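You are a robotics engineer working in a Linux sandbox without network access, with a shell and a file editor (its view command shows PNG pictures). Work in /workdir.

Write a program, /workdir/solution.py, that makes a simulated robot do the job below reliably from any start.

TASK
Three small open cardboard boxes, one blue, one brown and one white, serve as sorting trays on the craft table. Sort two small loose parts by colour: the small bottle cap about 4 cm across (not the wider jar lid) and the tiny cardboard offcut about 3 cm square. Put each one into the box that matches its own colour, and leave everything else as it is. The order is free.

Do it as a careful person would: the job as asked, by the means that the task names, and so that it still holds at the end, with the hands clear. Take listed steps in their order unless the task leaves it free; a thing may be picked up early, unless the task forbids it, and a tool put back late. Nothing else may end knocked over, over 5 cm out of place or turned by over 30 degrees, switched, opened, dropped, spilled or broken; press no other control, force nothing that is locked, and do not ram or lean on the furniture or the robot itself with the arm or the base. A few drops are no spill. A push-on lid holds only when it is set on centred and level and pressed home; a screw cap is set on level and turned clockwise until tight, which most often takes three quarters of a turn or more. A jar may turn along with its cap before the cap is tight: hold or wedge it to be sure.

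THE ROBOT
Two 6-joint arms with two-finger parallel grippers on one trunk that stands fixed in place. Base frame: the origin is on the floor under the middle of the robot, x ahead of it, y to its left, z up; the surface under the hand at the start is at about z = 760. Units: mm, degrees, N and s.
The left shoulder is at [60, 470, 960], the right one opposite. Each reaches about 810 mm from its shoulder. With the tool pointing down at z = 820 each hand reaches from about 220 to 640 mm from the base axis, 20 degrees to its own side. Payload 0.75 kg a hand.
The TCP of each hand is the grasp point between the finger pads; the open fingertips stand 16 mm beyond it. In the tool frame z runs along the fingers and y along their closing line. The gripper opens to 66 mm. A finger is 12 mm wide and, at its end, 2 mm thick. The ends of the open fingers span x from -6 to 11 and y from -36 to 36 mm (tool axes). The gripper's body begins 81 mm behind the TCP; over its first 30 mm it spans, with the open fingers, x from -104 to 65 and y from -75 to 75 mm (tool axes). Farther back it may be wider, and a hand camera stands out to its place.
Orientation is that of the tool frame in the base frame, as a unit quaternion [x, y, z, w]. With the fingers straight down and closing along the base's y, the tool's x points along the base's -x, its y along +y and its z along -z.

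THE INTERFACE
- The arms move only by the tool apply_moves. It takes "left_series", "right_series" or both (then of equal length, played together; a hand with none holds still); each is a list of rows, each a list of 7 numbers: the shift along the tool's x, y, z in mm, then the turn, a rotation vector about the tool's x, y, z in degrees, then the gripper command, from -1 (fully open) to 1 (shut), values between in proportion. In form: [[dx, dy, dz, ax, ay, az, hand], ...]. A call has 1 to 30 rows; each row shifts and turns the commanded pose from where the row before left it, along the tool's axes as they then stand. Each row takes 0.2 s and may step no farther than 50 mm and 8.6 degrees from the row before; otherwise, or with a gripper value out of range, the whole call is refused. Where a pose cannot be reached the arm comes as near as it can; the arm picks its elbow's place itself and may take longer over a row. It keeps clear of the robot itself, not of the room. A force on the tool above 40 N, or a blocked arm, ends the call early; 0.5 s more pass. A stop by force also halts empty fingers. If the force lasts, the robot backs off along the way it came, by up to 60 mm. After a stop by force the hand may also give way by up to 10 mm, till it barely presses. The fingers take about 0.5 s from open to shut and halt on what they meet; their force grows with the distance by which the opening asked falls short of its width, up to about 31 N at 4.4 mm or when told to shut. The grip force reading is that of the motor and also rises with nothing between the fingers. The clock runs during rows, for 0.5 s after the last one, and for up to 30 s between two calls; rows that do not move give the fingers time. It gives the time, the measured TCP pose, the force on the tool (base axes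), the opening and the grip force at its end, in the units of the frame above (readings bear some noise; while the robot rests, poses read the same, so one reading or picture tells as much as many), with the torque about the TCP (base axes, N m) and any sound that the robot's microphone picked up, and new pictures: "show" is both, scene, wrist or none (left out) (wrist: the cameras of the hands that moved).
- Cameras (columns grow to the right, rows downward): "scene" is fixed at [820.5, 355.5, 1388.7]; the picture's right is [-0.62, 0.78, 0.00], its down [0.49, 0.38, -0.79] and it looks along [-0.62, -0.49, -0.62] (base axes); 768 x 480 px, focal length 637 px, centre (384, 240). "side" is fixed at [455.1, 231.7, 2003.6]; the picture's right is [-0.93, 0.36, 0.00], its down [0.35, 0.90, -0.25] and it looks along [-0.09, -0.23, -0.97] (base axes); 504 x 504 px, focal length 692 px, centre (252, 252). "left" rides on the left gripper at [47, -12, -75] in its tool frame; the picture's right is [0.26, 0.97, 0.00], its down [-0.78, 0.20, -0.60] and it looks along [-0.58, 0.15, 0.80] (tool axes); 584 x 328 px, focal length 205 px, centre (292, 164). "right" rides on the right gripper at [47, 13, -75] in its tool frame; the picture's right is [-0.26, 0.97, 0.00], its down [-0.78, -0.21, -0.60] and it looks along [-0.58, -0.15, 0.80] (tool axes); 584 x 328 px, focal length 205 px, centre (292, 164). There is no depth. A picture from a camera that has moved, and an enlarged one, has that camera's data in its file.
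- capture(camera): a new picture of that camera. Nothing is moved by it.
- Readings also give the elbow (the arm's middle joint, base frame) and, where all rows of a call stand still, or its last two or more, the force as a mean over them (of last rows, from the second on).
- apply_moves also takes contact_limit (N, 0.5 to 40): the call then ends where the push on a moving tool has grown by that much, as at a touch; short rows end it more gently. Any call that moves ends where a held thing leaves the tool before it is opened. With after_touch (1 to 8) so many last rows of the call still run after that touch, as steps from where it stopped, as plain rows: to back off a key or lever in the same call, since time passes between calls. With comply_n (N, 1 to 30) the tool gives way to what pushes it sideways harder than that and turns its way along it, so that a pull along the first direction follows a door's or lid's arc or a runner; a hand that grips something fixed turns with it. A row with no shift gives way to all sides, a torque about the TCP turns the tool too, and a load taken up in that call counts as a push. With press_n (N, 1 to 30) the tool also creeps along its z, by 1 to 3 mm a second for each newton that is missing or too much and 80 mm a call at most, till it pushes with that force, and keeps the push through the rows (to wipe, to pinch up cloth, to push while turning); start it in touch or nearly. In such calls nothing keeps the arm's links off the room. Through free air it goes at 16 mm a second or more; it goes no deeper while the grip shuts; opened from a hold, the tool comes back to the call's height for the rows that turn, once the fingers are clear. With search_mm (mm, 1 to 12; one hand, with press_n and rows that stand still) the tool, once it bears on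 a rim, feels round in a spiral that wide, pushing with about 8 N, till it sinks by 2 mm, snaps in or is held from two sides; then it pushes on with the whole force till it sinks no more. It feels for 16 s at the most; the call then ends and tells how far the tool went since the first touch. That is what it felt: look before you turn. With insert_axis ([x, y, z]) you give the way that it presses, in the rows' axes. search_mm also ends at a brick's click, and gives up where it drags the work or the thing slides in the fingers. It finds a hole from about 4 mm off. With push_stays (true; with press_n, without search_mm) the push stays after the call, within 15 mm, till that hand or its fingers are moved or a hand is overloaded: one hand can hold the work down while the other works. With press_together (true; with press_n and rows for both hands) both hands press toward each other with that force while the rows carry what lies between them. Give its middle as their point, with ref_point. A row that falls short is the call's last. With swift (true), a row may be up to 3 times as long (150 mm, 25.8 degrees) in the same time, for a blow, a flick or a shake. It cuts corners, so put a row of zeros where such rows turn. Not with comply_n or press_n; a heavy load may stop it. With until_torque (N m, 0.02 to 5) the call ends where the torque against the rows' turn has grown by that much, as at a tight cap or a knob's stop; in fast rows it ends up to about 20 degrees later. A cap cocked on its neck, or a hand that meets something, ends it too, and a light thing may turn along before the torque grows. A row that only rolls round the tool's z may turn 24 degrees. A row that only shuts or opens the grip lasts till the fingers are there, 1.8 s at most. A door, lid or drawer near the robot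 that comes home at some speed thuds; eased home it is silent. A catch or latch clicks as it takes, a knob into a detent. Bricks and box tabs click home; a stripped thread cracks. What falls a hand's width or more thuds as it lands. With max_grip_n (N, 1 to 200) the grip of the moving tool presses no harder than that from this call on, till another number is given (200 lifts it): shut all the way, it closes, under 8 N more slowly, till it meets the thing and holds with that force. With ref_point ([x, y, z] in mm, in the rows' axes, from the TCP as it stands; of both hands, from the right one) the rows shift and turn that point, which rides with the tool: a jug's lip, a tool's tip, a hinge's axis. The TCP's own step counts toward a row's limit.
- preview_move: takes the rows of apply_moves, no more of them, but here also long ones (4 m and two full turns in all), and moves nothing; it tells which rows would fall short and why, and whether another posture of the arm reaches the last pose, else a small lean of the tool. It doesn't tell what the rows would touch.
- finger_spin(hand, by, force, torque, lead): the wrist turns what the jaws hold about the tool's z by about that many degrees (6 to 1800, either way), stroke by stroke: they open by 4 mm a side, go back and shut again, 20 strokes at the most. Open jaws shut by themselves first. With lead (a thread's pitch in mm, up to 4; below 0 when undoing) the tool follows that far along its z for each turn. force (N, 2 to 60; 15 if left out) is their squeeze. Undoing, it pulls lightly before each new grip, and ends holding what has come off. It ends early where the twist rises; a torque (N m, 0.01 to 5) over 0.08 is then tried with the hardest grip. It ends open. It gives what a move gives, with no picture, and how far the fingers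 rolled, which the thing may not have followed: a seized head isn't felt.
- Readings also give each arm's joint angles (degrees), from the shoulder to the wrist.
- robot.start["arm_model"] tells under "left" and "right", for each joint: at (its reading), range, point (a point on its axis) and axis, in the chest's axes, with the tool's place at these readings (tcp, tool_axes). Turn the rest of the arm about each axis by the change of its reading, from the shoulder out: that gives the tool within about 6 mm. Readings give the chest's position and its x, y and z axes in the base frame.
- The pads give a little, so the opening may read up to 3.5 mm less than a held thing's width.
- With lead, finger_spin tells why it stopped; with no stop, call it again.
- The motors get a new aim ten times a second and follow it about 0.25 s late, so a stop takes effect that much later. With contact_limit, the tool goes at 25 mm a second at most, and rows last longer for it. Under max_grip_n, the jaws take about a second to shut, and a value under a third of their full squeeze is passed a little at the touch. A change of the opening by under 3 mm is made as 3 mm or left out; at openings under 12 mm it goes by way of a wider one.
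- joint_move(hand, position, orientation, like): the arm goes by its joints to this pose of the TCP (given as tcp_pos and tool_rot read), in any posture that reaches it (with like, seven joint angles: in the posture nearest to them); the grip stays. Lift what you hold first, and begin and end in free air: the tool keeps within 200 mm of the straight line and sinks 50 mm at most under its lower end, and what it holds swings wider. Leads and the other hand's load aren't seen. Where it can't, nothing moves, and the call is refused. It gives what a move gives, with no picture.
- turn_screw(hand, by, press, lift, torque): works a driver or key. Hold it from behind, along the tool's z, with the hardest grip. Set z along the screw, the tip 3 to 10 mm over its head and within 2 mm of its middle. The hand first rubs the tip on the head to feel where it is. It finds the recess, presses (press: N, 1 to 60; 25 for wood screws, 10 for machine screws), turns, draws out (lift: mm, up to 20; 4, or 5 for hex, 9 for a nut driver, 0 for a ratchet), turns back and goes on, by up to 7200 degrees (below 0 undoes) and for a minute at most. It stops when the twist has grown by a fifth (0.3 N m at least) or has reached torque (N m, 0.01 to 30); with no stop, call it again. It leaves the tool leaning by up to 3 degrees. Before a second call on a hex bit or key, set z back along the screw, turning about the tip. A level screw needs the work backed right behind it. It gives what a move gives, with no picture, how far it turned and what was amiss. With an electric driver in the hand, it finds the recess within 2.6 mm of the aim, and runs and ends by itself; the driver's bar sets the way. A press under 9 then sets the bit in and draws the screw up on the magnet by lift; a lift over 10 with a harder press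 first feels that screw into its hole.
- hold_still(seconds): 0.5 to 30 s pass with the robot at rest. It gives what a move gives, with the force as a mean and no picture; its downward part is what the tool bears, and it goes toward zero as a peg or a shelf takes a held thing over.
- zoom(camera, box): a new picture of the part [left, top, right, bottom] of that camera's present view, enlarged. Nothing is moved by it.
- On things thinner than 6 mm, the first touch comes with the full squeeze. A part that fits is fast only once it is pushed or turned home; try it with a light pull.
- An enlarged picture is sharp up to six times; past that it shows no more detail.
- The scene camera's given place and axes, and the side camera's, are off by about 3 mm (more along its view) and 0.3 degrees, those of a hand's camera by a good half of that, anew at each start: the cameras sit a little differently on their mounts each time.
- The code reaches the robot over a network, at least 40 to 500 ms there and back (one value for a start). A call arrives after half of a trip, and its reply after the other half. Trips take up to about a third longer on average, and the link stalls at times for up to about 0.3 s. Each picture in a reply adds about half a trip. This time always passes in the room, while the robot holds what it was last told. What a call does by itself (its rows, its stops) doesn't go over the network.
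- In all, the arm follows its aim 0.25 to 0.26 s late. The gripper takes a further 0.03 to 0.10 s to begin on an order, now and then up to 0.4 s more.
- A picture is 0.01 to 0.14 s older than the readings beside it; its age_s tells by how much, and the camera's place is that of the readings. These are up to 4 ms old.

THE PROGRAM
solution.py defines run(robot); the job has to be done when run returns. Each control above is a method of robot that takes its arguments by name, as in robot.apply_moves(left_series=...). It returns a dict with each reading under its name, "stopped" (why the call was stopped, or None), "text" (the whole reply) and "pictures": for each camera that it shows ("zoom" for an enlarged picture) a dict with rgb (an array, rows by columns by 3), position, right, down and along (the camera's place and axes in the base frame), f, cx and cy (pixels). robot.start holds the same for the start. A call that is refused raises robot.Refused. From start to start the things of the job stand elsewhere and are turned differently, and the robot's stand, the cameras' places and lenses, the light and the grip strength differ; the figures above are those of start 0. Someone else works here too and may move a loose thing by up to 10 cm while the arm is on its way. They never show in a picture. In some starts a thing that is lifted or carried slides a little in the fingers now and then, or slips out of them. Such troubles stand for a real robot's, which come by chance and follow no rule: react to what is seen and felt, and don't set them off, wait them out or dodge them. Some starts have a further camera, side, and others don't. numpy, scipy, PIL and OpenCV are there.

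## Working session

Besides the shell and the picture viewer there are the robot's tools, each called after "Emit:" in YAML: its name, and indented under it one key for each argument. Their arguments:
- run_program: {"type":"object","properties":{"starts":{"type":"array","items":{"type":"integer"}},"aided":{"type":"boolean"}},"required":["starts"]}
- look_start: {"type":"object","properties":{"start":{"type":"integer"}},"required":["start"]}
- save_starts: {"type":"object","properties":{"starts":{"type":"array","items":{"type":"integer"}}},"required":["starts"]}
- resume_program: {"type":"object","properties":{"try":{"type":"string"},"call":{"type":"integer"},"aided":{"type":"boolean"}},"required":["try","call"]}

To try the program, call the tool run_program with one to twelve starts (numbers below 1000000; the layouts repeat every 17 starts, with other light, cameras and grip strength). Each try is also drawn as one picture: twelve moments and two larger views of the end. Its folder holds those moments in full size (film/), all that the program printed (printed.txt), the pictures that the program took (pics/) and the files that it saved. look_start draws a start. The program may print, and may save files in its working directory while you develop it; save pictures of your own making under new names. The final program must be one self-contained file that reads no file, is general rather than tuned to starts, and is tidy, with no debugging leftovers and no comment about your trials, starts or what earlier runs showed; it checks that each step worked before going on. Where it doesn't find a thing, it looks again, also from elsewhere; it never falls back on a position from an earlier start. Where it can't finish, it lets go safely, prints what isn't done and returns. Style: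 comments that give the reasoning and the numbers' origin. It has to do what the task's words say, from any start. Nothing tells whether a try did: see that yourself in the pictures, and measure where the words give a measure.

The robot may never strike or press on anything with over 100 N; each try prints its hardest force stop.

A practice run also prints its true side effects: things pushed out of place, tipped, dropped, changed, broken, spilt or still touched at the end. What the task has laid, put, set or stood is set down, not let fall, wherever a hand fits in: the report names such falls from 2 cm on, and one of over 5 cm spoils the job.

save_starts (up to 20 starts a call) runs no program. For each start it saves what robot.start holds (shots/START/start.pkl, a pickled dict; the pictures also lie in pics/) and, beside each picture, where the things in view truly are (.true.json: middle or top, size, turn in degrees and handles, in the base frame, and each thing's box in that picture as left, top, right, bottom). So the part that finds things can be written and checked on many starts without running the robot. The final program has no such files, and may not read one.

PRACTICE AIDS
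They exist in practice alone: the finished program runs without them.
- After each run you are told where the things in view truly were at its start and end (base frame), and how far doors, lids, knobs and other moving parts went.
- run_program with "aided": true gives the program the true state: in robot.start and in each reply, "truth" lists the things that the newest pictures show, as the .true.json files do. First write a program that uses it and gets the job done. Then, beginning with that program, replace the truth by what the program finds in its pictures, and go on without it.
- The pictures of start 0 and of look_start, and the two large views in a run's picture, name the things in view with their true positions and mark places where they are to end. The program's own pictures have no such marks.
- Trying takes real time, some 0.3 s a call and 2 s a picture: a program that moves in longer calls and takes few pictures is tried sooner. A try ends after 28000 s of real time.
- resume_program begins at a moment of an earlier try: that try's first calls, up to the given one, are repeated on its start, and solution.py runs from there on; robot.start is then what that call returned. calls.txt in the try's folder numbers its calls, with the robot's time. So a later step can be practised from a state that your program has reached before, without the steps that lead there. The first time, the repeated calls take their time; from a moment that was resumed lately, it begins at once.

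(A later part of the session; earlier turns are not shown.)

View /tmp/a.png

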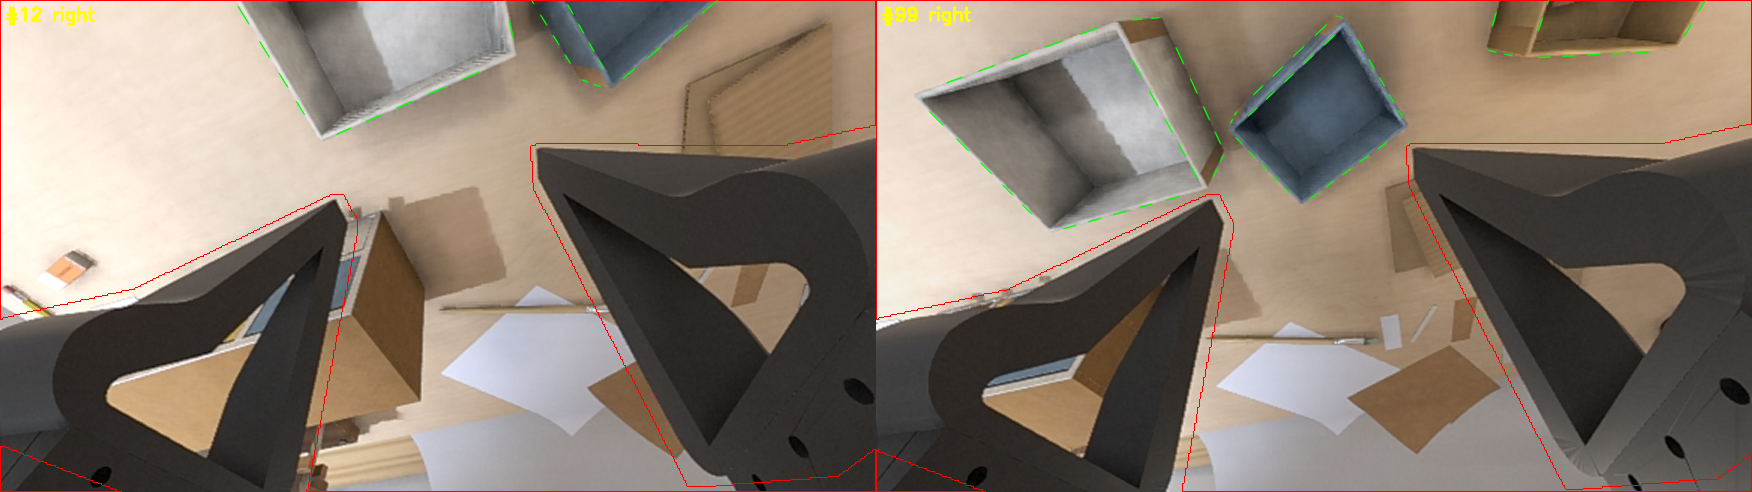

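```bash
cd /workdir && ls && wc -l src/*.py && cat src/a_head.py src/b_vision.py
```

```text
build.sh
dev
pics
runs
shots
solution.py
src
src_v1
src_v2
src_v3
start0
  124 src/a_head.py
  337 src/b_vision.py
  253 src/c_arm.py
  147 src/d_plan.py
  366 src/e_job.py
 1227 total
"""Sort the bottle cap and the cardboard offcut into the boxes of their own colour.

The scene camera gives a first map of the boxes and the parts.  The arm readings are some
millimetres and degrees off, so each hand picture is registered on the boxes' edges, which
tells where that hand truly is.  A part is then found again from close by, pinched off the
table, checked, set down on the floor of its box and looked at there.  Whatever fails a
check is searched for and done again.  Units: mm, degrees, N; base frame unless noted.
"""
from copy import copy
from dataclasses import dataclass, replace
from functools import cached_property
from itertools import product

import cv2
import numpy as np
from scipy.ndimage import gaussian_filter1d
from scipy.optimize import least_squares
from scipy.spatial.transform import Rotation

TABLE_Z = 760.0             # from the robot's description; the last millimetres are felt
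WORK_AREA = (190, 700, -420, 420)   # x and y limits: the table as far as the hands reach
UP = np.array([0.0, 0.0, 1.0])

# Sizes of the things, measured in enlarged pictures.
BOX_SIZE = {"blue": (100, 80, 50), "brown": (100, 80, 50), "white": (130, 100, 70)}
WALL = 3.2                  # thickness of the boxes' walls and floors; the rims are half round
PART_SIZE = {"offcut": (28.5, 28.5, 4), "cap": (34, 34, 16)}    # the offcut's mean sides
# The flat offcut goes first: should the cap then slip onto it, it can still be grasped.
PART_COLOUR = {"offcut": "brown", "cap": "blue"}

# The gripper, in tool axes.  The fingers are wedges; their slopes were measured side-on.
TIP = np.array([3.5, 0.0, 16.0])    # the middle between the two fingertips
FULL_OPENING = 66.0
GRIP_FORCE = 15.0           # half the full squeeze; less can't drag the tips over the table
RELEASE_SPARE = 7.0         # opening beyond the part's width: the pads give up to 3.5 of it

CRUISE_Z = TABLE_Z + 105    # fingertips in transit: 35 over the tallest box
LOOK_Z = TABLE_Z + 180      # from here a hand's camera takes in a whole box
BOX_FIT = 0.55              # a box that is well fitted has 0.6 to 1 of its edges in place
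SURE = 0.4                  # a part in plain view scores 0.5 to 1, look-alikes less than this


def turn(vector):
    """Rotation matrix of a rotation vector in degrees."""
    return Rotation.from_rotvec(vector, degrees=True).as_matrix()


def turn_vector(matrix):
    return Rotation.from_matrix(matrix).as_rotvec(degrees=True)


def wrapped(angles):
    return (angles + 180) % 360 - 180


def unit(vector):
    return vector / max(np.linalg.norm(vector), 1e-9)


def ramp(value, low, high):
    return np.clip((value - low) / (high - low), 0, 1)


def finger_section(height, opening):
    """Corners (tool axes) of both fingers' cross-sections this far behind their tips."""
    back, front = -2 - 0.33 * height, 9 + 0.24 * height + np.clip(0.4 * (height - 50), 0, 6)
    inner = opening / 2 + 0.08 * height
    outer = opening / 2 + min(2 + 0.42 * height, 27)
    return np.array([[[x, side * y, TIP[2] - height] for x in (back, front) for y in (inner, outer)]
                     for side in (-1, 1)])


@dataclass
class Thing:
    """An upright prism: a box or one of the parts.  `foot` is the height it stands at."""
    name: str
    colour: str
    size: tuple
    xy: np.ndarray = None
    yaw: float = 0.0
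    foot: float = TABLE_Z
    score: float = 0.0      # how well the picture agreed with it, up to 1

    @property
    def top(self):
        return self.foot + self.size[2]

    def point(self, z):
        return np.array([*self.xy, z])

    def ring(self, z, inset=0.0):
        """The corners of the footprint, anticlockwise, at height z."""
        if self.name == "cap":
            angles = np.linspace(0, 2 * np.pi, 24, endpoint=False)
            shape = np.column_stack([np.cos(angles), np.sin(angles)])
        else:
            shape = np.array([[1, -1], [1, 1], [-1, 1], [-1, -1]])
        flat = shape * (np.array(self.size[:2]) / 2 - inset) @ turn(UP * self.yaw)[:2, :2].T
        return np.column_stack([flat + self.xy, np.full(len(flat), z)])

    def corners(self, inset=0.0):
        return np.vstack([self.ring(self.foot, inset), self.ring(self.top - inset, inset)])

    def is_near(self, other):
        """Whether two sightings of a part are of one place, within the cameras' errors."""
        return other is not None and np.linalg.norm(self.xy - other.xy) < 20

    def turned_from(self, other):
        """By how much a box is turned against the other; half a turn leaves it the same."""
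        return wrapped(2 * (self.yaw - other.yaw)) / 2

    def agrees_with(self, other):
        """Whether a box stands as the other does, within the cameras' errors."""
        return np.linalg.norm(self.xy - other.xy) < 12 and abs(self.turned_from(other)) < 4

    def outside(self, points):
        """Level distance of points from the footprint's outline; below 0 within it."""
        x, y = points[..., 0] - self.xy[0], points[..., 1] - self.xy[1]
        cos, sin = np.cos(np.radians(self.yaw)), np.sin(np.radians(self.yaw))
        along, across = abs(cos * x + sin * y) - self.size[0] / 2, abs(cos * y - sin * x) - self.size[1] / 2
        past_corner = np.minimum(along, across) > 0
        return np.where(past_corner, np.sqrt(along ** 2 + across ** 2), np.maximum(along, across))


# ---------------------------------------------------------------------------- seeing

class View:
    """A picture with its camera's pose, and how much each pixel has of each box colour."""

    def __init__(self, picture, fingers=()):
        self.position = np.array(picture["position"], float)
        self.axes = np.array([picture[key] for key in ("right", "down", "along")], float)
        self.focal = picture["f"]
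        self.centre = np.array([picture["cx"], picture["cy"]]) - 0.5    # as array indices
        self.rgb = picture["rgb"].astype(np.float32)
        self.free = np.ones(self.rgb.shape[:2], np.float32)             # 0 where hidden
        for finger in fingers:
            self.paint(self.free, finger, 0)
        self.free = cv2.erode(self.free, np.ones((7, 7)))
        self.classify()

    def classify(self):
        """Colours are log ratios against the table, so light and colour cast drop out.

        Against it, brown card has 0.16 more of `yellow` (a ratio that shade leaves alone),
        blue things have 0.8 more of `blue`, and white or grey ones 0.3.
        """
        red, green, blue = cv2.GaussianBlur(np.log(self.rgb + 8), (0, 0), 0.8).transpose(2, 0, 1)
        tones = np.dstack([(red + green + blue) / 3, 2 * green - red - blue, blue - red])
        clipped = ramp(np.exp(red) - 8, 242, 252)       # overexposed wood turns yellow
        x, y = self.on_plane(np.dstack(np.mgrid[:red.shape[0], :red.shape[1]][::-1]), TABLE_Z)
        table = tones[(x > 280) & (x < 700) & (abs(y) < 400) & (self.free > 0) & (clipped < 0.5)]
        if len(table) < 500:
            table = tones.reshape(-1, 3)
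        bright = table[table[:, 0] >= np.median(table[:, 0])]
        light, yellow, blue = (tones - np.median(bright, axis=0)).transpose(2, 0, 1)
        self.colour = {
            "blue": ramp(blue, 0.3, 0.6) * ramp(light, -2.3, -1.8),
            "brown": ramp(yellow, 0.04, 0.12) * ramp(blue, 0.1, -0.05) * (1 - clipped),
            "white": ramp(blue, 0.0, 0.15) * ramp(blue, 0.7, 0.55) * ramp(light, -1.6, -1.2),
        }
        self.light = light
        self.bare = (1 - np.max(list(self.colour.values()), axis=0)) * ramp(light, -0.9, -0.6)
        self.robot = (light < -1.1) & (blue > 0.1) & (blue < 0.55)      # dark and grey
        self.edge_tones = np.dstack([light, 2 * yellow, blue])          # of like grain

    def project(self, points):
        local = (points - self.position) @ self.axes.T
        return self.centre + self.focal * local[..., :2] / np.maximum(local[..., 2:], 1)

    def on_plane(self, pixels, z):
        """x and y of the points at height z that these pixels show."""
        rays = (pixels - self.centre) / self.focal @ self.axes[:2] + self.axes[2]
        reach = (z - self.position[2]) / np.minimum(rays[..., 2], -1e-3)
        return self.position[0] + reach * rays[..., 0], self.position[1] + reach * rays[..., 1]

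    def paint(self, image, points, value):
        hull = cv2.convexHull(np.round(self.project(points) * 8).astype(np.int32))
        cv2.fillConvexPoly(image, hull, value, shift=3)

    def sample(self, image, pixels):
        """The image's values at the pixels; 0 outside of it."""
        rows = pixels.reshape(-1, *pixels.shape[-2:]).astype(np.float32)
        values = cv2.remap(image, rows[..., 0], rows[..., 1], cv2.INTER_LINEAR)
        return values.reshape(pixels.shape[:-1] + image.shape[2:])

    def plan(self, area, z, grid):
        """A grid over the area at height z, and its pixels: to redraw the picture from above."""
        xy = np.dstack(np.meshgrid(np.arange(*area[:2], grid), np.arange(*area[2:], grid)))
        return xy, self.project(np.dstack([xy, np.full(xy.shape[:2], z)]))

    def moved(self, rotation, shift, pivot):
        """The same picture with its camera turned about the pivot and shifted."""
        other = copy(self)
        other.axes = self.axes @ rotation.T
        other.position = pivot + rotation @ (self.position - pivot) + shift
        return other

    def clear_of(self, things):
        """Mask of the pixels that show neither the robot nor one of these things."""
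        mask = self.free * ~self.robot
        for thing in things:
            self.paint(mask, thing.corners(inset=-1.5), 0)
        return mask


def around(xy, radius):
    return xy[0] - radius, xy[0] + radius, xy[1] - radius, xy[1] + radius


def stencil(points, half):
    """The filled hull of points (in cells from the middle), in a square of 2 * half + 1 cells."""
    fine = np.zeros((8 * half + 4,) * 2, np.float32)
    hull = cv2.convexHull(np.round((points + half) * 4 + 1.5).astype(np.int32))
    cv2.fillConvexPoly(fine, hull, 1)
    return cv2.resize(fine, None, fx=0.25, fy=0.25, interpolation=cv2.INTER_AREA)


def correlate(image, kernel):
    return cv2.filter2D(image, -1, kernel, borderType=cv2.BORDER_CONSTANT)


def search_box(view, box, area, yaws=range(0, 180, 5), spread=None):
    """The best place for the box: edges along its rim, and its colour within rim and foot.

    With a `spread`, places that far from where the box stands count for less.
    """
    grid = 2.5
    half = int(np.hypot(*box.size[:2]) / 2 / grid) + 3
    area = np.add(area, np.array([-1, 1, -1, 1]) * half * grid)
    xy, pixels = view.plan(area, box.top, grid)
    seen = view.sample(view.free, pixels)
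    layers = np.dstack([view.colour[box.colour] * view.free, view.free])
    layers = np.dstack([view.sample(layers, view.plan(area, z, grid)[1]) for z in (box.top, box.foot)])
    weight = np.exp(-0.5 * np.sum((xy - box.xy) ** 2, axis=2) / spread ** 2) if spread else 1
    tones = cv2.GaussianBlur(view.sample(view.edge_tones, pixels), (0, 0), 0.7)
    dy, dx = np.gradient(tones, axis=(0, 1)) * (cv2.erode(seen, np.ones((5, 5))) > 0.99)[..., None]
    xx, yy, xy2 = (dx * dx).sum(axis=2), (dy * dy).sum(axis=2), 2 * (dx * dy).sum(axis=2)
    best = replace(box, score=0.0)
    for yaw in yaws:
        axes = turn(UP * yaw)[:2, :2].astype(np.float32)
        slope = [np.sqrt(np.abs(c * c * xx + c * s * xy2 + s * s * yy)) for c, s in axes.T]
        rim = replace(box, xy=np.zeros(2), yaw=yaw).ring(0, WALL / 2)[:, :2] / grid
        edges = 0
        for k in (0, 1):
            side = stencil(np.vstack([rim[k:k + 2] + axes[:, k] * d for d in (-0.7, 0.7)]), half)
            sides = side + side[::-1, ::-1]
            contrast = ramp(slope[k] - slope[1 - k], 0, 0.07)
            edges = edges + correlate(contrast, sides / sides.sum()) / 2
        inside = stencil(rim, half)
        shares = correlate(layers, inside / inside.sum())
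        fill = np.min(shares[..., ::2] / (shares[..., 1::2] + 0.05), axis=2)
        score = (edges * fill * weight)[half:-half, half:-half]
        peak = np.unravel_index(score.argmax(), score.shape)
        if score[peak] > best.score:
            best = replace(box, xy=xy[half:, half:][peak], yaw=float(yaw), score=float(score[peak]))
    return best


def match_outline(view, part, evidence, clear, radius):
    """Slide the part's outline over the evidence (0 to 1 a pixel) around where it stands.

    Evidence inside the outline counts for a place, its lack against it, and so does evidence
    just outside: that rules out the larger jar lid and card pieces.  Hidden pixels don't
    count, but some of the surroundings have to be in sight.
    """
    grid, band = 0.75, 8.0
    shrink = (view.position[2] - part.top) / (view.position[2] - part.foot)
    slant = (part.xy - view.position[:2]) * (shrink - 1)        # where its foot appears
    half = int((np.hypot(*part.size[:2]) / 2 + np.abs(slant).max() + band) / grid) + 1
    xy, pixels = view.plan(around(part.xy, radius + half * grid), part.top, grid)
    seen, present = view.sample(clear, pixels), view.sample(evidence * clear, pixels)
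    disc = cv2.getStructuringElement(cv2.MORPH_ELLIPSE, (2 * int(band / grid) + 1,) * 2)
    best = replace(part, score=0.0)
    for yaw in [0] if part.name == "cap" else range(0, 90, 3):
        top = replace(part, yaw=yaw).ring(0)[:, :2] - part.xy
        inside = stencil(np.vstack([top, top * shrink + slant]) / grid, half)
        outside = cv2.dilate(inside, disc) - inside
        score = (correlate(present, 2 * inside - 1.5 * outside) - correlate(seen, inside)) / inside.sum()
        score *= ramp(correlate(seen, outside) / outside.sum(), 0.1, 0.4)
        score = score[half:-half, half:-half]
        peak = np.unravel_index(score.argmax(), score.shape)
        if score[peak] > best.score:
            best = replace(part, xy=xy[half:, half:][peak], yaw=float(yaw), score=float(score[peak]))
    return best


def search_table(view, part, clear, area):
    """The best match for the part in the area; its outline is tried at the likeliest blobs."""
    grid, width = 2.0, part.size[0]
    evidence = ramp(cv2.GaussianBlur(view.colour[part.colour], (0, 0), 0.7), 0.1, 0.7)    # despeckled
    xy, pixels = view.plan(area, part.top, grid)
    present = view.sample(evidence * clear, pixels)
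    middle, surroundings = (cv2.GaussianBlur(present, (0, 0), sigma / grid, borderType=cv2.BORDER_CONSTANT)
                            for sigma in (0.25 * width, 0.7 * width))
    blobs = middle - surroundings
    best = replace(part, score=0.0)
    for _ in range(6):
        peak = np.unravel_index(blobs.argmax(), blobs.shape)
        if blobs[peak] < 0.15:
            break
        match = match_outline(view, replace(part, xy=xy[peak]), evidence, clear, width / 2)
        best = max(best, match, key=lambda thing: thing.score)
        blobs[np.linalg.norm(xy - xy[peak], axis=2) < width] = 0
    return best


def search_floor(view, part, box):
    """The best match for the part on the box's floor, by a sharp change all round its outline.

    In a box of its own colour it shows only as lighter than the floor; in another one the cap
    is bluer and the offcut less blue.  Outline without an edge counts against a place, so
    the corner of a shadow, which gives two sides, scores nothing.
    """
    part = replace(part, foot=box.foot + WALL, score=0.0)
    blueness = view.edge_tones[..., 2]
    tone = view.light if part.colour == box.colour else blueness if part.colour == "blue" else -blueness
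    opening = np.zeros_like(view.free)
    view.paint(opening, box.ring(box.top, WALL), 1)
    xy, pixels = view.plan(around(box.xy, max(box.size) * 0.65), part.top, 1.0)
    seen = cv2.erode(view.sample(opening * view.free, pixels), np.ones((5, 5))) > 0.99
    dy, dx = np.gradient(cv2.GaussianBlur(view.sample(tone, pixels), (0, 0), 1.0)) * seen
    leeway = cv2.getStructuringElement(cv2.MORPH_ELLIPSE, (3, 3) if part.name == "cap" else (5, 5))
    fits = box.outside(xy) < -part.size[0] / 2
    best = part
    for yaw in [0] if part.name == "cap" else range(0, 90, 5):
        ring, score = replace(part, xy=np.zeros(2), yaw=yaw).ring(0)[:, :2], 0
        for a, b in zip(ring, np.roll(ring, -1, axis=0)):
            inward = -(a + b) / np.linalg.norm(a + b)
            rise = cv2.dilate(ramp(inward[0] * dx + inward[1] * dy, 0.03, 0.08), leeway)
            side = stencil(np.array([a + 0.1 * (b - a), b + 0.1 * (a - b), (a + b) / 2 + inward]), 24)
            score += (2 * correlate(rise, side / side.sum()) - 1) * fits / len(ring)
        peak = np.unravel_index(score.argmax(), score.shape)
        if score[peak] > best.score:
            best = replace(part, xy=xy[peak], yaw=float(yaw), score=float(score[peak]))
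    return best


def box_edges(box, eye):
    """The edges of a box from this eye point: pieces (n, 2, 3), and the way to each one's twin.

    These are the far side of each round rim, the foot of each wall that faces the eye, and
    the two upright edges of the outline.  A rim's twin edge is its near shoulder, where it
    turns into the darker wall; either of the two may be the stronger.
    """
    rim, foot = box.ring(box.top - WALL / 2, WALL / 2), box.ring(box.foot)
    along = np.roll(foot, -1, axis=0) - foot
    along /= np.linalg.norm(along, axis=1, keepdims=True)
    outward = np.cross(along, UP)
    facing = np.sum(outward * (eye - foot), axis=1) > 0
    edges = []
    for i in range(4):
        ends, near = [i, (i + 1) % 4], 1 if facing[i] else -1
        far = np.cross(along[i], eye - rim[i])
        far *= -near * WALL / 2 / np.linalg.norm(far)
        shoulder = WALL / 2 * (0.87 * near * outward[i] + 0.5 * UP)
        edges.append((rim[ends] + far, shoulder - far, 5))
        if facing[i]:
            edges.append((foot[ends], np.zeros(3), 4))
        if facing[i] != facing[i - 1]:
            edges.append((np.array([foot[i], foot[i] + UP * box.size[2]]), np.zeros(3), 2))
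    pieces, twins = [], []
    for (a, b), twin, count in edges:
        points = a + np.linspace(0.08, 0.92, count + 1)[:, None] * (b - a)
        pieces += zip(points[:-1], points[1:])
        twins += [twin] * count
    return np.array(pieces), np.array(twins)


def find_edges(view, box, others, reach):
    """Look for each piece of the box's edges within `reach` pixels of where it should be.

    Gives the middles of the pieces that were found (in the box's own axes), their pixels and
    their normals in the picture; and, for all the pieces, whether they are in sight.
    """
    clear = view.free.copy()
    for other in others:
        if np.linalg.norm(other.xy - view.position[:2]) < np.linalg.norm(box.xy - view.position[:2]):
            view.paint(clear, other.corners(), 0)
    pieces, twins = box_edges(box, view.position)
    a, b = view.project(pieces[:, 0]), view.project(pieces[:, 1])
    normal = (b - a)[:, ::-1] * [1, -1] / np.maximum(np.linalg.norm(b - a, axis=1, keepdims=True), 1e-6)
    offsets = np.arange(-reach, reach + 0.1, 0.25)
    lines = pieces[:, :1] + np.linspace(0, 1, 7)[:, None] * np.diff(pieces, axis=1)
    # At a rim, the colour changes on its far side only; the twin is a change of light alone.
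    is_rim = np.any(twins, axis=1)[:, None, None]
    strength, in_sight = 0, True
    for line, weights in ((lines, [1, 3, 3]), (lines + twins[:, None], [1, 0, 0])):
        pixels = view.project(line)[:, :, None] + offsets[:, None] * normal[:, None, None]
        profile = view.sample(view.edge_tones, pixels).mean(axis=1)
        slope = gaussian_filter1d(profile, 2, axis=1, order=1, mode="nearest") / 0.25
        # Logs draw a blurred edge toward its dark side; weighting by brightness draws it back.
        slope *= np.where(is_rim, weights, 1) * np.exp(0.5 * profile[..., :1])
        strength += np.linalg.norm(slope, axis=2) ** 0.5 / 2    # two faint edges beat one strong
        in_sight &= view.sample(clear, pixels).min(axis=(1, 2)) > 0.99
    peak = (strength * np.exp(-0.15 * (offsets / reach) ** 2)).argmax(axis=1)
    good = in_sight & (strength.max(axis=1) ** 2 > 0.02)        # above the pictures' grain
    middle = pieces.mean(axis=1)
    found = view.project(middle) + offsets[peak, None] * normal
    own = (middle - box.point(0)) @ turn(UP * box.yaw)
    return own[good], found[good], normal[good], in_sight


def fit_boxes(view, boxes, known=None, pivot=np.zeros(3), doubt=None):
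    """Pull the boxes' edges onto the picture's edges, by moving the boxes and the camera.

    `doubt` is the covariance of the camera's turn about the pivot and of its shift; without
    it the camera is fixed.  A box keeps within about 2 mm and 1 degree of its place in
    `known`, if it has one there.  Gives the fitted boxes, and the camera's turn, shift and
    remaining doubt.  A box's score is the share of its edges in sight (taken as at least 40 %
    of all) that lie within a pixel.
    """
    known = known or {}
    slack = np.zeros((6, 6)) if doubt is None else np.linalg.cholesky(doubt)

    def unpack(x):
        spin, shift = np.split(slack @ x[:6], 2)
        placed = [replace(box, xy=box.xy + d[:2], yaw=box.yaw + d[2])
                  for box, d in zip(boxes, x[6:].reshape(-1, 3))]
        return view.moved(turn(spin), shift, pivot), placed

    def misfits(camera, placed):
        return [np.sum((camera.project(box.point(0) + own @ turn(UP * box.yaw).T) - found) * normal, axis=1)
                for box, (own, found, normal, _) in zip(placed, edges)]

    def cost(x):
        """Edges scatter by 0.6 pixels; the pieces of one edge err alike, so each counts half.

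        Large misfits count less than squared: an edge may be a wrong one, a box may be nudged.
        """
        camera, placed = unpack(x)
        pixels = np.concatenate(misfits(camera, placed)) / 0.6
        strays = np.ravel([[*(box.xy - known[box.colour].xy) / 2, box.turned_from(known[box.colour])]
                           for box in placed if box.colour in known])
        return np.concatenate([0.5 * pixels / (1 + pixels ** 2) ** 0.4,
                               strays / (1 + strays ** 2 / 2) ** 0.25, x[:6], x[6:] / 30])

    x = np.zeros(6 + 3 * len(boxes))
    for reach in (6, 4, 3, 3):
        camera, placed = unpack(x)
        edges = [find_edges(camera, box, placed, reach) for box in placed]
        fit = least_squares(cost, x, max_nfev=20)
        x = fit.x
    camera, placed = unpack(x)
    placed = [replace(box, score=np.sum(np.abs(misfit) < 1) / max(in_sight.sum(), 0.4 * len(in_sight)))
              for box, misfit, (*_, in_sight) in zip(placed, misfits(camera, placed), edges)]
    spin, shift = np.split(slack @ x[:6], 2)
    return placed, turn(spin), shift, slack @ np.linalg.inv(fit.jac.T @ fit.jac)[:6, :6] @ slack.T


def find_box(view, colour, area):
    """The box of this colour within the area, or None.

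    The scores of the search and of the fit add up to 1.35 or more for a box in plain view,
    and to less than 1.2 for look-alikes, such as a drawer or the gap between two shadows.
    """
    found = search_box(view, Thing("box", colour, BOX_SIZE[colour]), area)
    if found.score < 0.35:
        return None
    box = fit_boxes(view, [found])[0][0]
    return box if box.score > max(BOX_FIT, 1.2 - found.score) else None
```

```bash
cd /workdir && cat src/c_arm.py src/d_plan.py
```

```text
# ---------------------------------------------------------------------------- moving

SHOULDER = {"left": np.array([60.0, 470.0, 960.0]), "right": np.array([60.0, -470.0, 960.0])}
UPPER_ARM, FOREARM, WRIST_TO_TCP = 306.0, 300.0, 200.0      # from robot.start["arm_model"]
# Nearer to the straight arm (606), the elbow's friction reads as a force that stops a move.
REACH = 580.0
# How far a joint's command has to lead it before it moves, upward and downward in angle, as
# measured in slow moves.  Only 70 % of it is taken up ahead, so as never to overshoot.
SLACK = np.array([[0.18, 0.65, 0.5, 0.35, 0.3, 0.25], [-0.18, -2.1, -0.45, -0.35, -0.3, -0.25]])
LEAD = 0.7 * SLACK
# The readings' error about and along x, y, z: its usual size ("some millimetres and 2 to 6
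# degrees", plus the scene camera's), and its change from one picture's posture to the next.
FIRST_DOUBT = np.array([2.5, 2.5, 4.0, 9.0, 9.0, 4.0])
ADDED_DOUBT = np.array([0.4, 0.4, 0.4, 4.0, 4.0, 2.0])
# Half of a hand camera's error in height is its own, on its mount, as touching the table shows.
TIPS_SHARE = np.array([1.0, 1.0, 0.5])
POINTING_DOWN = np.diag([-1.0, 1.0, -1.0])


class Setback(Exception):
    """A step did not work out; the part is then looked for anew."""


@dataclass
class Pose:
    """The middle between the fingertips, and yaw, pitch and roll from pointing straight down."""
    tip: np.ndarray
    angles: np.ndarray

    @cached_property
    def axes(self):
        return Rotation.from_euler("ZYX", self.angles, degrees=True).as_matrix() @ POINTING_DOWN

    def place(self, points):
        """Base coordinates of points that are given in the tool's axes."""
        return self.tip + (points - TIP) @ self.axes.T

    def raised_to(self, z):
        """This pose drawn back along the fingers until their tips are at height z."""
        along = self.axes[:, 2]
        return Pose(self.tip + along * (z - self.tip[2]) / along[2], self.angles)


def joints_of(tcp, axes, shoulder):
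    """Waist, shoulder, elbow and the three wrist angles for a pose of the TCP."""
    x, y, z = tcp - WRIST_TO_TCP * axes[:, 2] - shoulder
    cosine = (x * x + y * y + z * z - UPPER_ARM ** 2 - FOREARM ** 2) / (2 * UPPER_ARM * FOREARM)
    elbow = np.arccos(np.clip(cosine, -1, 1))
    fold = np.arctan2(FOREARM * np.sin(elbow), UPPER_ARM + FOREARM * np.cos(elbow))
    lift = np.arctan2(np.hypot(x, y), z) - fold
    waist = np.arctan2(y, x)
    wrist = Rotation.from_euler("ZY", [waist, lift + elbow]).inv() * Rotation.from_matrix(axes)
    return np.degrees([waist, lift, elbow, *wrist.as_euler("ZYZ")])


def tcp_of(joints, shoulder):
    """The inverse of joints_of."""
    upper = Rotation.from_euler("ZY", joints[:2], degrees=True)
    fore = upper * Rotation.from_euler("Y", joints[2], degrees=True)
    axes = (fore * Rotation.from_euler("ZYZ", joints[3:], degrees=True)).as_matrix()
    return shoulder + upper.apply(UP * UPPER_ARM) + fore.apply(UP * FOREARM) + WRIST_TO_TCP * axes[:, 2], axes


class Arm:
    """One arm, moved by true poses: it allows for the readings' error and the joints' slack."""

    def __init__(self, robot, side):
        self.robot, self.side, self.shoulder = robot, side, SHOULDER[side]
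        self.outward = np.sign(self.shoulder[1])
        self.reply = robot.start
        self.command = self.reading()       # rows add up on the command, not on the reading
        self.heading = np.zeros(6)          # the way in which each joint has no slack left
        self.mid_yaw = -55.0 * self.outward     # the hand's yaw in the middle of the wrist's range
        self.grip = -1.0
        self.twist, self.offset = np.eye(3), np.zeros(3)    # from the read TCP to the true one
        self.doubt = np.diag(FIRST_DOUBT ** 2)              # covariance of that turn and shift
        self.registered = False             # whether a picture of a box has borne them out
        self.load = None                    # corners of the held part, in the tool's axes
        self.failed = []                    # the hand's angles at its setbacks

    def read(self, name):
        return np.array(self.reply[f"{self.side}_{name}"], float)

    def reading(self):
        return self.read("tcp_pos"), Rotation.from_quat(self.read("tool_rot")).as_matrix()

    @property
    def pose(self):
        tcp, axes = self.reading()
        axes = self.twist @ axes
        angles = Rotation.from_matrix(axes @ POINTING_DOWN).as_euler("ZYX", degrees=True)
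        angles[0] = self.mid_yaw + wrapped(angles[0] - self.mid_yaw)
        return Pose(tcp + self.offset * TIPS_SHARE + axes @ TIP, angles)

    def correct(self, rotation, shift, doubt):
        """Take over what a picture told about its camera's place."""
        self.twist, self.offset = rotation @ self.twist, self.offset + shift
        self.doubt, self.registered = doubt + np.diag(ADDED_DOUBT ** 2), True

    def distrust(self):
        """After a setback: prefer other attitudes, and find out anew where the hand truly is."""
        self.failed.append(self.pose.angles)
        self.doubt, self.registered = np.diag(FIRST_DOUBT ** 2), False

    def as_read(self, pose):
        return pose.place(np.zeros(3)) - self.offset * TIPS_SHARE, self.twist.T @ pose.axes

    def stretch(self, pose):
        """Distance from the shoulder to the wrist; the pose may hold many tips at once."""
        tcp, axes = self.as_read(pose)
        return np.linalg.norm(tcp - WRIST_TO_TCP * axes[:, 2] - self.shoulder, axis=-1)

    def can_turn_to(self, pose):
        """Whether the wrist stays 10 degrees off its stops at 175, and off being straight."""
        twist, bend, roll = joints_of(*self.as_read(pose), self.shoulder)[3:]
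        return abs(twist) < 90 and bend > 10 and abs(roll) < 165

    def joints(self):
        return joints_of(*self.reading(), self.shoulder)

    def lead(self):
        return wrapped(joints_of(*self.command, self.shoulder) - self.joints())

    def send(self, commands, rest=1, **options):
        """Run through commanded poses, in rows well within the limits of 50 mm and 8.6 degrees."""
        rows, last, self.heading = [], self.command, np.zeros(6)
        for tcp, axes in commands:
            shift, spin = tcp - last[0], turn_vector(last[1].T @ axes)
            count = int(max(np.linalg.norm(shift) / 45, np.linalg.norm(spin) / 8.4)) + 1
            rows += [[*(last[1] @ turn(spin * i / count)).T @ shift / count, *spin / count, self.grip]
                     for i in range(count)]
            last = tcp, axes
        rows = np.array(rows + [[0] * 6 + [self.grip]] * rest, float).tolist()
        for first in range(0, len(rows), 30):
            self.reply = self.robot.apply_moves(**{f"{self.side}_series": rows[first:first + 30]}, **options)
            if self.reply["stopped"]:
                self.command = self.reading()       # a stop puts the command there
                raise Setback(self.reply["stopped"])
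        self.command = last

    def move(self, goal, step=25.0):
        """Go straight to the pose.  A joint that starts or turns back is first given its slack."""
        start, joints = self.pose, self.joints()
        # Summed rows drift by millimetres, but the command can't be beyond the joints' slack.
        lead = np.clip(self.lead(), SLACK[1], SLACK[0])
        self.command = tcp_of(joints + lead, self.shoulder)
        shift, spin = goal.tip - start.tip, goal.angles - start.angles
        count = int(max(np.linalg.norm(shift) / step, np.abs(spin).max() / 7)) + 1
        commands, aim, heading = [], joints, self.heading
        for share in np.arange(1, count + 1) / count:
            waypoint = Pose(start.tip + share * shift, start.angles + share * spin)
            change = wrapped(joints_of(*self.as_read(waypoint), self.shoulder) - aim)
            way = np.where(np.abs(change) * count > 0.1, np.sign(change), heading)
            lead = np.where((way > 0) & (heading <= 0), np.maximum(lead, LEAD[0]), lead)
            lead = np.where((way < 0) & (heading >= 0), np.minimum(lead, LEAD[1]), lead)
            if not commands:
                commands.append(tcp_of(aim + lead, self.shoulder))
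            aim, heading = aim + change, way
            commands.append(tcp_of(aim + lead, self.shoulder))
        self.send(commands)
        # A joint that ran faster than about a degree a row coasts on into its slack.
        self.heading = heading * (np.abs(change) < 1.2) * (heading * wrapped(self.joints() - joints) > 0.1)

    def miss(self, goal):
        """How far the tips are off the line along the goal's fingers."""
        return np.linalg.norm(goal.raised_to(self.pose.tip[2]).tip - self.pose.tip)

    def is_over(self, goal):
        """Whether the goal is near enough to the fingers' line to go on down to it."""
        return self.miss(goal) < 12 and np.abs(self.pose.angles - goal.angles).max() < 9

    def settle(self, goal, tolerance=1.5, step=25.0):
        """Move, and correct till the readings agree; the height matters less than the line."""
        for _ in range(4):
            self.move(goal, step)
            if self.miss(goal) < tolerance and abs(self.pose.tip[2] - goal.tip[2]) < 3 * tolerance:
                return
        if np.linalg.norm(self.pose.tip - goal.tip) > 12:
            raise Setback(f"the {self.side} hand does not get to {np.round(goal.tip)}")

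    def rise(self):
        """Back out along the fingers, the way they came in, to above all the boxes."""
        if self.pose.tip[2] < CRUISE_Z - 12:
            self.settle(self.pose.raised_to(CRUISE_Z), tolerance=4, step=8)

    def travel(self, goal):
        self.rise()
        self.settle(goal, tolerance=3)

    def lower(self, goal, beyond=0.0):
        """Creep along the fingers to the goal or a little beyond; tell whether they were stopped.

        Friction drowns a light touch in the force reading, but the tips then stall while
        their command goes on; each millimetre of that presses with 1.5 to 3 N.  Steering is
        kept to a fifth of a step, as more turns the shoulder back, which looks like a stall.
        """
        stalled = 0.0
        for _ in range(40):
            pose = self.pose
            left = pose.tip[2] - goal.tip[2]
            step = min(np.clip(0.4 * left, 2.5, 6), left + beyond)
            if step < 0.8:
                break
            aim = pose.raised_to(pose.tip[2] - step).tip
            aside = goal.raised_to(aim[2]).tip - aim
            self.move(Pose(aim + unit(aside) * min(np.linalg.norm(aside), 0.2 * step), pose.angles), step=1.5)
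            short = self.pose.tip[2] - aim[2]
            stalled = stalled + short if short > 0.4 * step else 0.0
            if stalled > (3.5 if left < 6 else 7):
                self.send([(self.command[0] + UP * stalled, self.command[1])])      # ease off
                return True
        return False

    def open_to(self, width):
        self.grip, self.load = float(np.clip(1 - 2 * width / FULL_OPENING, -1, 1)), None
        self.send([], rest=3)

    def shut(self):
        self.grip = 1.0
        self.send([], rest=7, max_grip_n=GRIP_FORCE)

    def is_holding(self):
        """Shut fingers stay apart by at least the cap's height and at most the offcut's diagonal."""
        return self.grip == 1 and 12 < self.read("width") < 43

    def park(self):
        """Wait at the arm's own side, out of the other hand's way.

        A load is kept low, as it might slip.  An empty hand is drawn in over the stand where it
        would be within 18 degrees of the scene camera's line of sight to the table.
        """
        goal = Pose(np.array([300.0, 370.0 * self.outward, 1050.0]), np.zeros(3))
        eye = np.array(self.robot.start["pictures"]["scene"]["position"])
        middle = np.array([np.mean(WORK_AREA[:2]), np.mean(WORK_AREA[2:]), TABLE_Z])
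        if self.load is not None:
            goal.tip[2] = CRUISE_Z
        elif unit(goal.tip + 100 * UP - eye) @ unit(middle - eye) > np.cos(np.radians(18)):
            goal.tip[:2] = 130, 290 * self.outward
        if np.linalg.norm(goal.tip - self.pose.tip) > 40:
            self.rise()
            self.move(goal, step=35)

    def view(self):
        """A new picture of the hand's camera, with the pose corrected as far as that is known."""
        picture = self.robot.capture(camera=self.side)["pictures"][self.side]
        tcp, axes = self.reading()
        sections = [finger_section(height, self.read("width")) for height in (0, 50, 62, 74)]
        hiding = [finger for pair in zip(sections, sections[1:]) for finger in np.concatenate(pair, axis=1)]
        if self.load is not None:
            hiding.append(self.load + 0.2 * (self.load - self.load.mean(axis=0)))
        return View(picture, [tcp + points @ axes.T for points in hiding]).moved(self.twist, self.offset, tcp)


# ---------------------------------------------------------------------------- planning

ROOM = 7.0          # the gap that a plan seeks: twice what the hand may miss its aim by
WORST_COST = 60     # beyond this the hand would be a centimetre into something
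# The slab that carries the arms, with the margin by which the robot keeps clear of it.
STAND = Thing("stand", "black", (370, 1300, 65), np.zeros(2))


def hand_points(opening):
    """Points on the hull around both fingers, and under the body and the camera (tool axes)."""
    points = []
    for height in range(0, 76, 5):
        corners = finger_section(height, opening).reshape(-1, 3)
        low, high = corners.min(axis=0), corners.max(axis=0)
        points += product(np.linspace(low[0], high[0], 3), (low[1], high[1]), [low[2]])
        points += product((low[0], high[0]), np.linspace(low[1], high[1], 7)[1:-1], [low[2]])
    points += product((-28, 0, 28), np.linspace(-75, 75, 7), [-81])     # the fingers' rail
    points += product((37, 50, 65), (-25, 0, 25), [-63])                # the camera
    points += product((-104, -75, -50), (-30, 0, 30), [-81, -125])      # the housing, also on its way in
    return np.array(points)


def clearance(hand, tips, obstacles, within):
    """For each of the tips' places, the least gap between hand and obstacles, up to ROOM.

    `hand` is points relative to the tips.  They are to stay inside the walls of `within`.
    """
    gaps, middle = np.full(len(tips), ROOM), tips.mean(axis=0)
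    margin = ROOM + np.linalg.norm(tips - middle, axis=1).max()
    for thing in obstacles:
        def gap(points):
            level = -thing.outside(points) - WALL if thing is within else thing.outside(points)
            return np.maximum(level, points[..., 2] - thing.top)

        near = hand[(gap(middle + hand) < margin) & (middle[2] + hand[:, 2] < thing.top + ROOM)]
        gaps = np.minimum(gaps, gap(tips[:, None] + near).min(axis=1, initial=ROOM))
    return gaps


def box_around(part, things):
    return next((thing for thing in things if thing.name == "box" and thing.outside(part.xy) < 0), None)


@dataclass
class Plan:
    pose: Pose
    opening: float
    cost: float

    def required(self, purpose):
        if self.pose is None:
            raise Setback(f"there is no way to {purpose}")
        return self


def best_plan(arm, options, obstacles, within, load=np.zeros((0, 3))):
    """The cheapest of the options: (cost, opening, angles, tips, the tips' own costs).

    Each millimetre of ROOM that is lacking costs a point.  A nearly straight arm costs too, as
    do turning the hand (which keeps a plan from flipping between equals) and an attitude in
    which this arm has had a setback.  The plan has no pose if no option will do.
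    """
    best, hands, present = Plan(None, 0, WORST_COST), {}, arm.pose.angles
    for cost, opening, angles, tips, tip_costs in sorted(options, key=lambda option: option[0]):
        if cost >= best.cost:
            break
        cost += min(0.15 * np.abs(angles - present).max(), 1)
        cost += sum(3 for failed in arm.failed if np.abs(angles - failed).max() < 15)
        poses = Pose(tips, angles)
        back = poses.axes[:, 2] * (CRUISE_Z - tips[0, 2]) / poses.axes[2, 2]
        stretch = np.maximum(arm.stretch(poses), arm.stretch(Pose(tips + back, angles)))
        costs = cost + tip_costs + 0.1 * np.maximum(stretch - (REACH - 20), 0)
        hopeful = (stretch < REACH) & (costs < best.cost)
        if not hopeful.any() or not arm.can_turn_to(Pose(tips.mean(axis=0), angles)):
            continue
        if opening not in hands:
            hands[opening] = np.vstack([hand_points(opening), load])
        hand = Pose(np.zeros(3), angles).place(hands[opening])
        gaps = clearance(hand, tips[hopeful], [*obstacles, STAND], within)
        costs = costs[hopeful] + ROOM - gaps + 3 * np.maximum(1 - gaps, 0)
        if costs.min() < best.cost:
            best = Plan(Pose(tips[hopeful][costs.argmin()], angles), opening, costs.min())
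    return best


def square_yaws(arm, yaw):
    """The four yaws that are square to this one, as the arm counts them."""
    return arm.mid_yaw + wrapped(yaw - arm.mid_yaw + np.arange(0, 360, 90))


def plan_grasp(arm, part, obstacles):
    """Where to pinch the part.  The hand may lean, but both tips stay level with each other.

    They go 5 mm up on the cap, and to the surface for the offcut, which is only 4 mm thick.
    The fingers' ends stand out beyond their pads on the camera's side.  Leaning onto that
    corner, at a negative pitch, they squeeze the offcut out from about 15 degrees on.
    """
    if part.name == "cap":
        yaws, pitches, shifts = [(yaw, 0) for yaw in range(-90, 91, 10)], range(-40, 41, 4), np.zeros(1)
    else:
        yaws = list(product(square_yaws(arm, part.yaw), (0, -12, 12)))     # the pinch squares it up
        pitches, shifts = range(-8, 33, 4), np.arange(-6, 7, 2)
    options = []
    for (yaw, skew), pitch, spare in product(yaws, pitches, (24, 18, 12, 8)):
        height = 5 if part.name == "cap" else 0.1 * abs(pitch)      # leaning tips touch with a corner
        tips = part.point(part.foot + height) + np.outer(shifts, turn(UP * yaw)[:, 0])
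        cost = 0.15 * abs(pitch) + 0.01 * abs(yaw) + 0.4 * abs(skew) + 0.25 * (24 - spare)
        opening = part.size[0] + spare + 0.5 * abs(skew)
        options.append((cost, opening, np.array([yaw + skew, pitch, 0.0]), tips, 0.3 * abs(shifts)))
    return best_plan(arm, options, obstacles, box_around(part, obstacles))


def plan_release(arm, load, box, obstacles):
    """Where to let go on the box's floor: the opened hand and its load have to fit the walls."""
    width = np.ptp(load[:, 1])
    shifts = np.array(list(product(range(-27, 28, 3), repeat=2)))
    shifts = shifts[np.linalg.norm(shifts, axis=1) < 28]
    tips_and_load = np.vstack([finger_section(0, width).reshape(-1, 3), load])
    options = []
    for angles in product(square_yaws(arm, box.yaw), range(-40, 41, 4), range(-28, 29, 4)):
        angles = np.array(angles, float)
        hang = Pose(np.zeros(3), angles).place(tips_and_load)[:, 2].min()
        tips = np.column_stack([box.xy + shifts, np.full(len(shifts), box.foot + WALL - hang)])
        cost = 0.1 * np.hypot(angles[1], 1.3 * angles[2]) + 0.005 * abs(angles[0])
        options.append((cost, width + RELEASE_SPARE, angles, tips, 0.04 * np.linalg.norm(shifts, axis=1)))
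    return best_plan(arm, options, obstacles, box, load)


def plan_look(arm, xy):
    """A pose at LOOK_Z, leaning no more than it must, with the place in clear view of the camera."""
    outward = xy - arm.shoulder[:2]
    outward /= np.linalg.norm(outward)
    for lean in range(0, 50, 4):
        angles = np.array([0.0, -lean * outward[0], lean * outward[1]])
        pose = Pose(np.array([xy[0] - 15, xy[1], TABLE_Z + 30]), angles).raised_to(LOOK_Z)
        if arm.stretch(pose) < REACH - 15:
            return Plan(pose, FULL_OPENING, lean + 0.001 * arm.stretch(pose))
    return Plan(None, 0, np.inf)


def load_of(part, pose, width):
    """The part's corners in the axes of a hand that shuts on it: the fingers centre it."""
    load = TIP + (part.corners() - pose.tip) @ pose.axes
    load[:, 1] = (load[:, 1] - load[:, 1].mean()) * width / np.ptp(load[:, 1])
    return load
```

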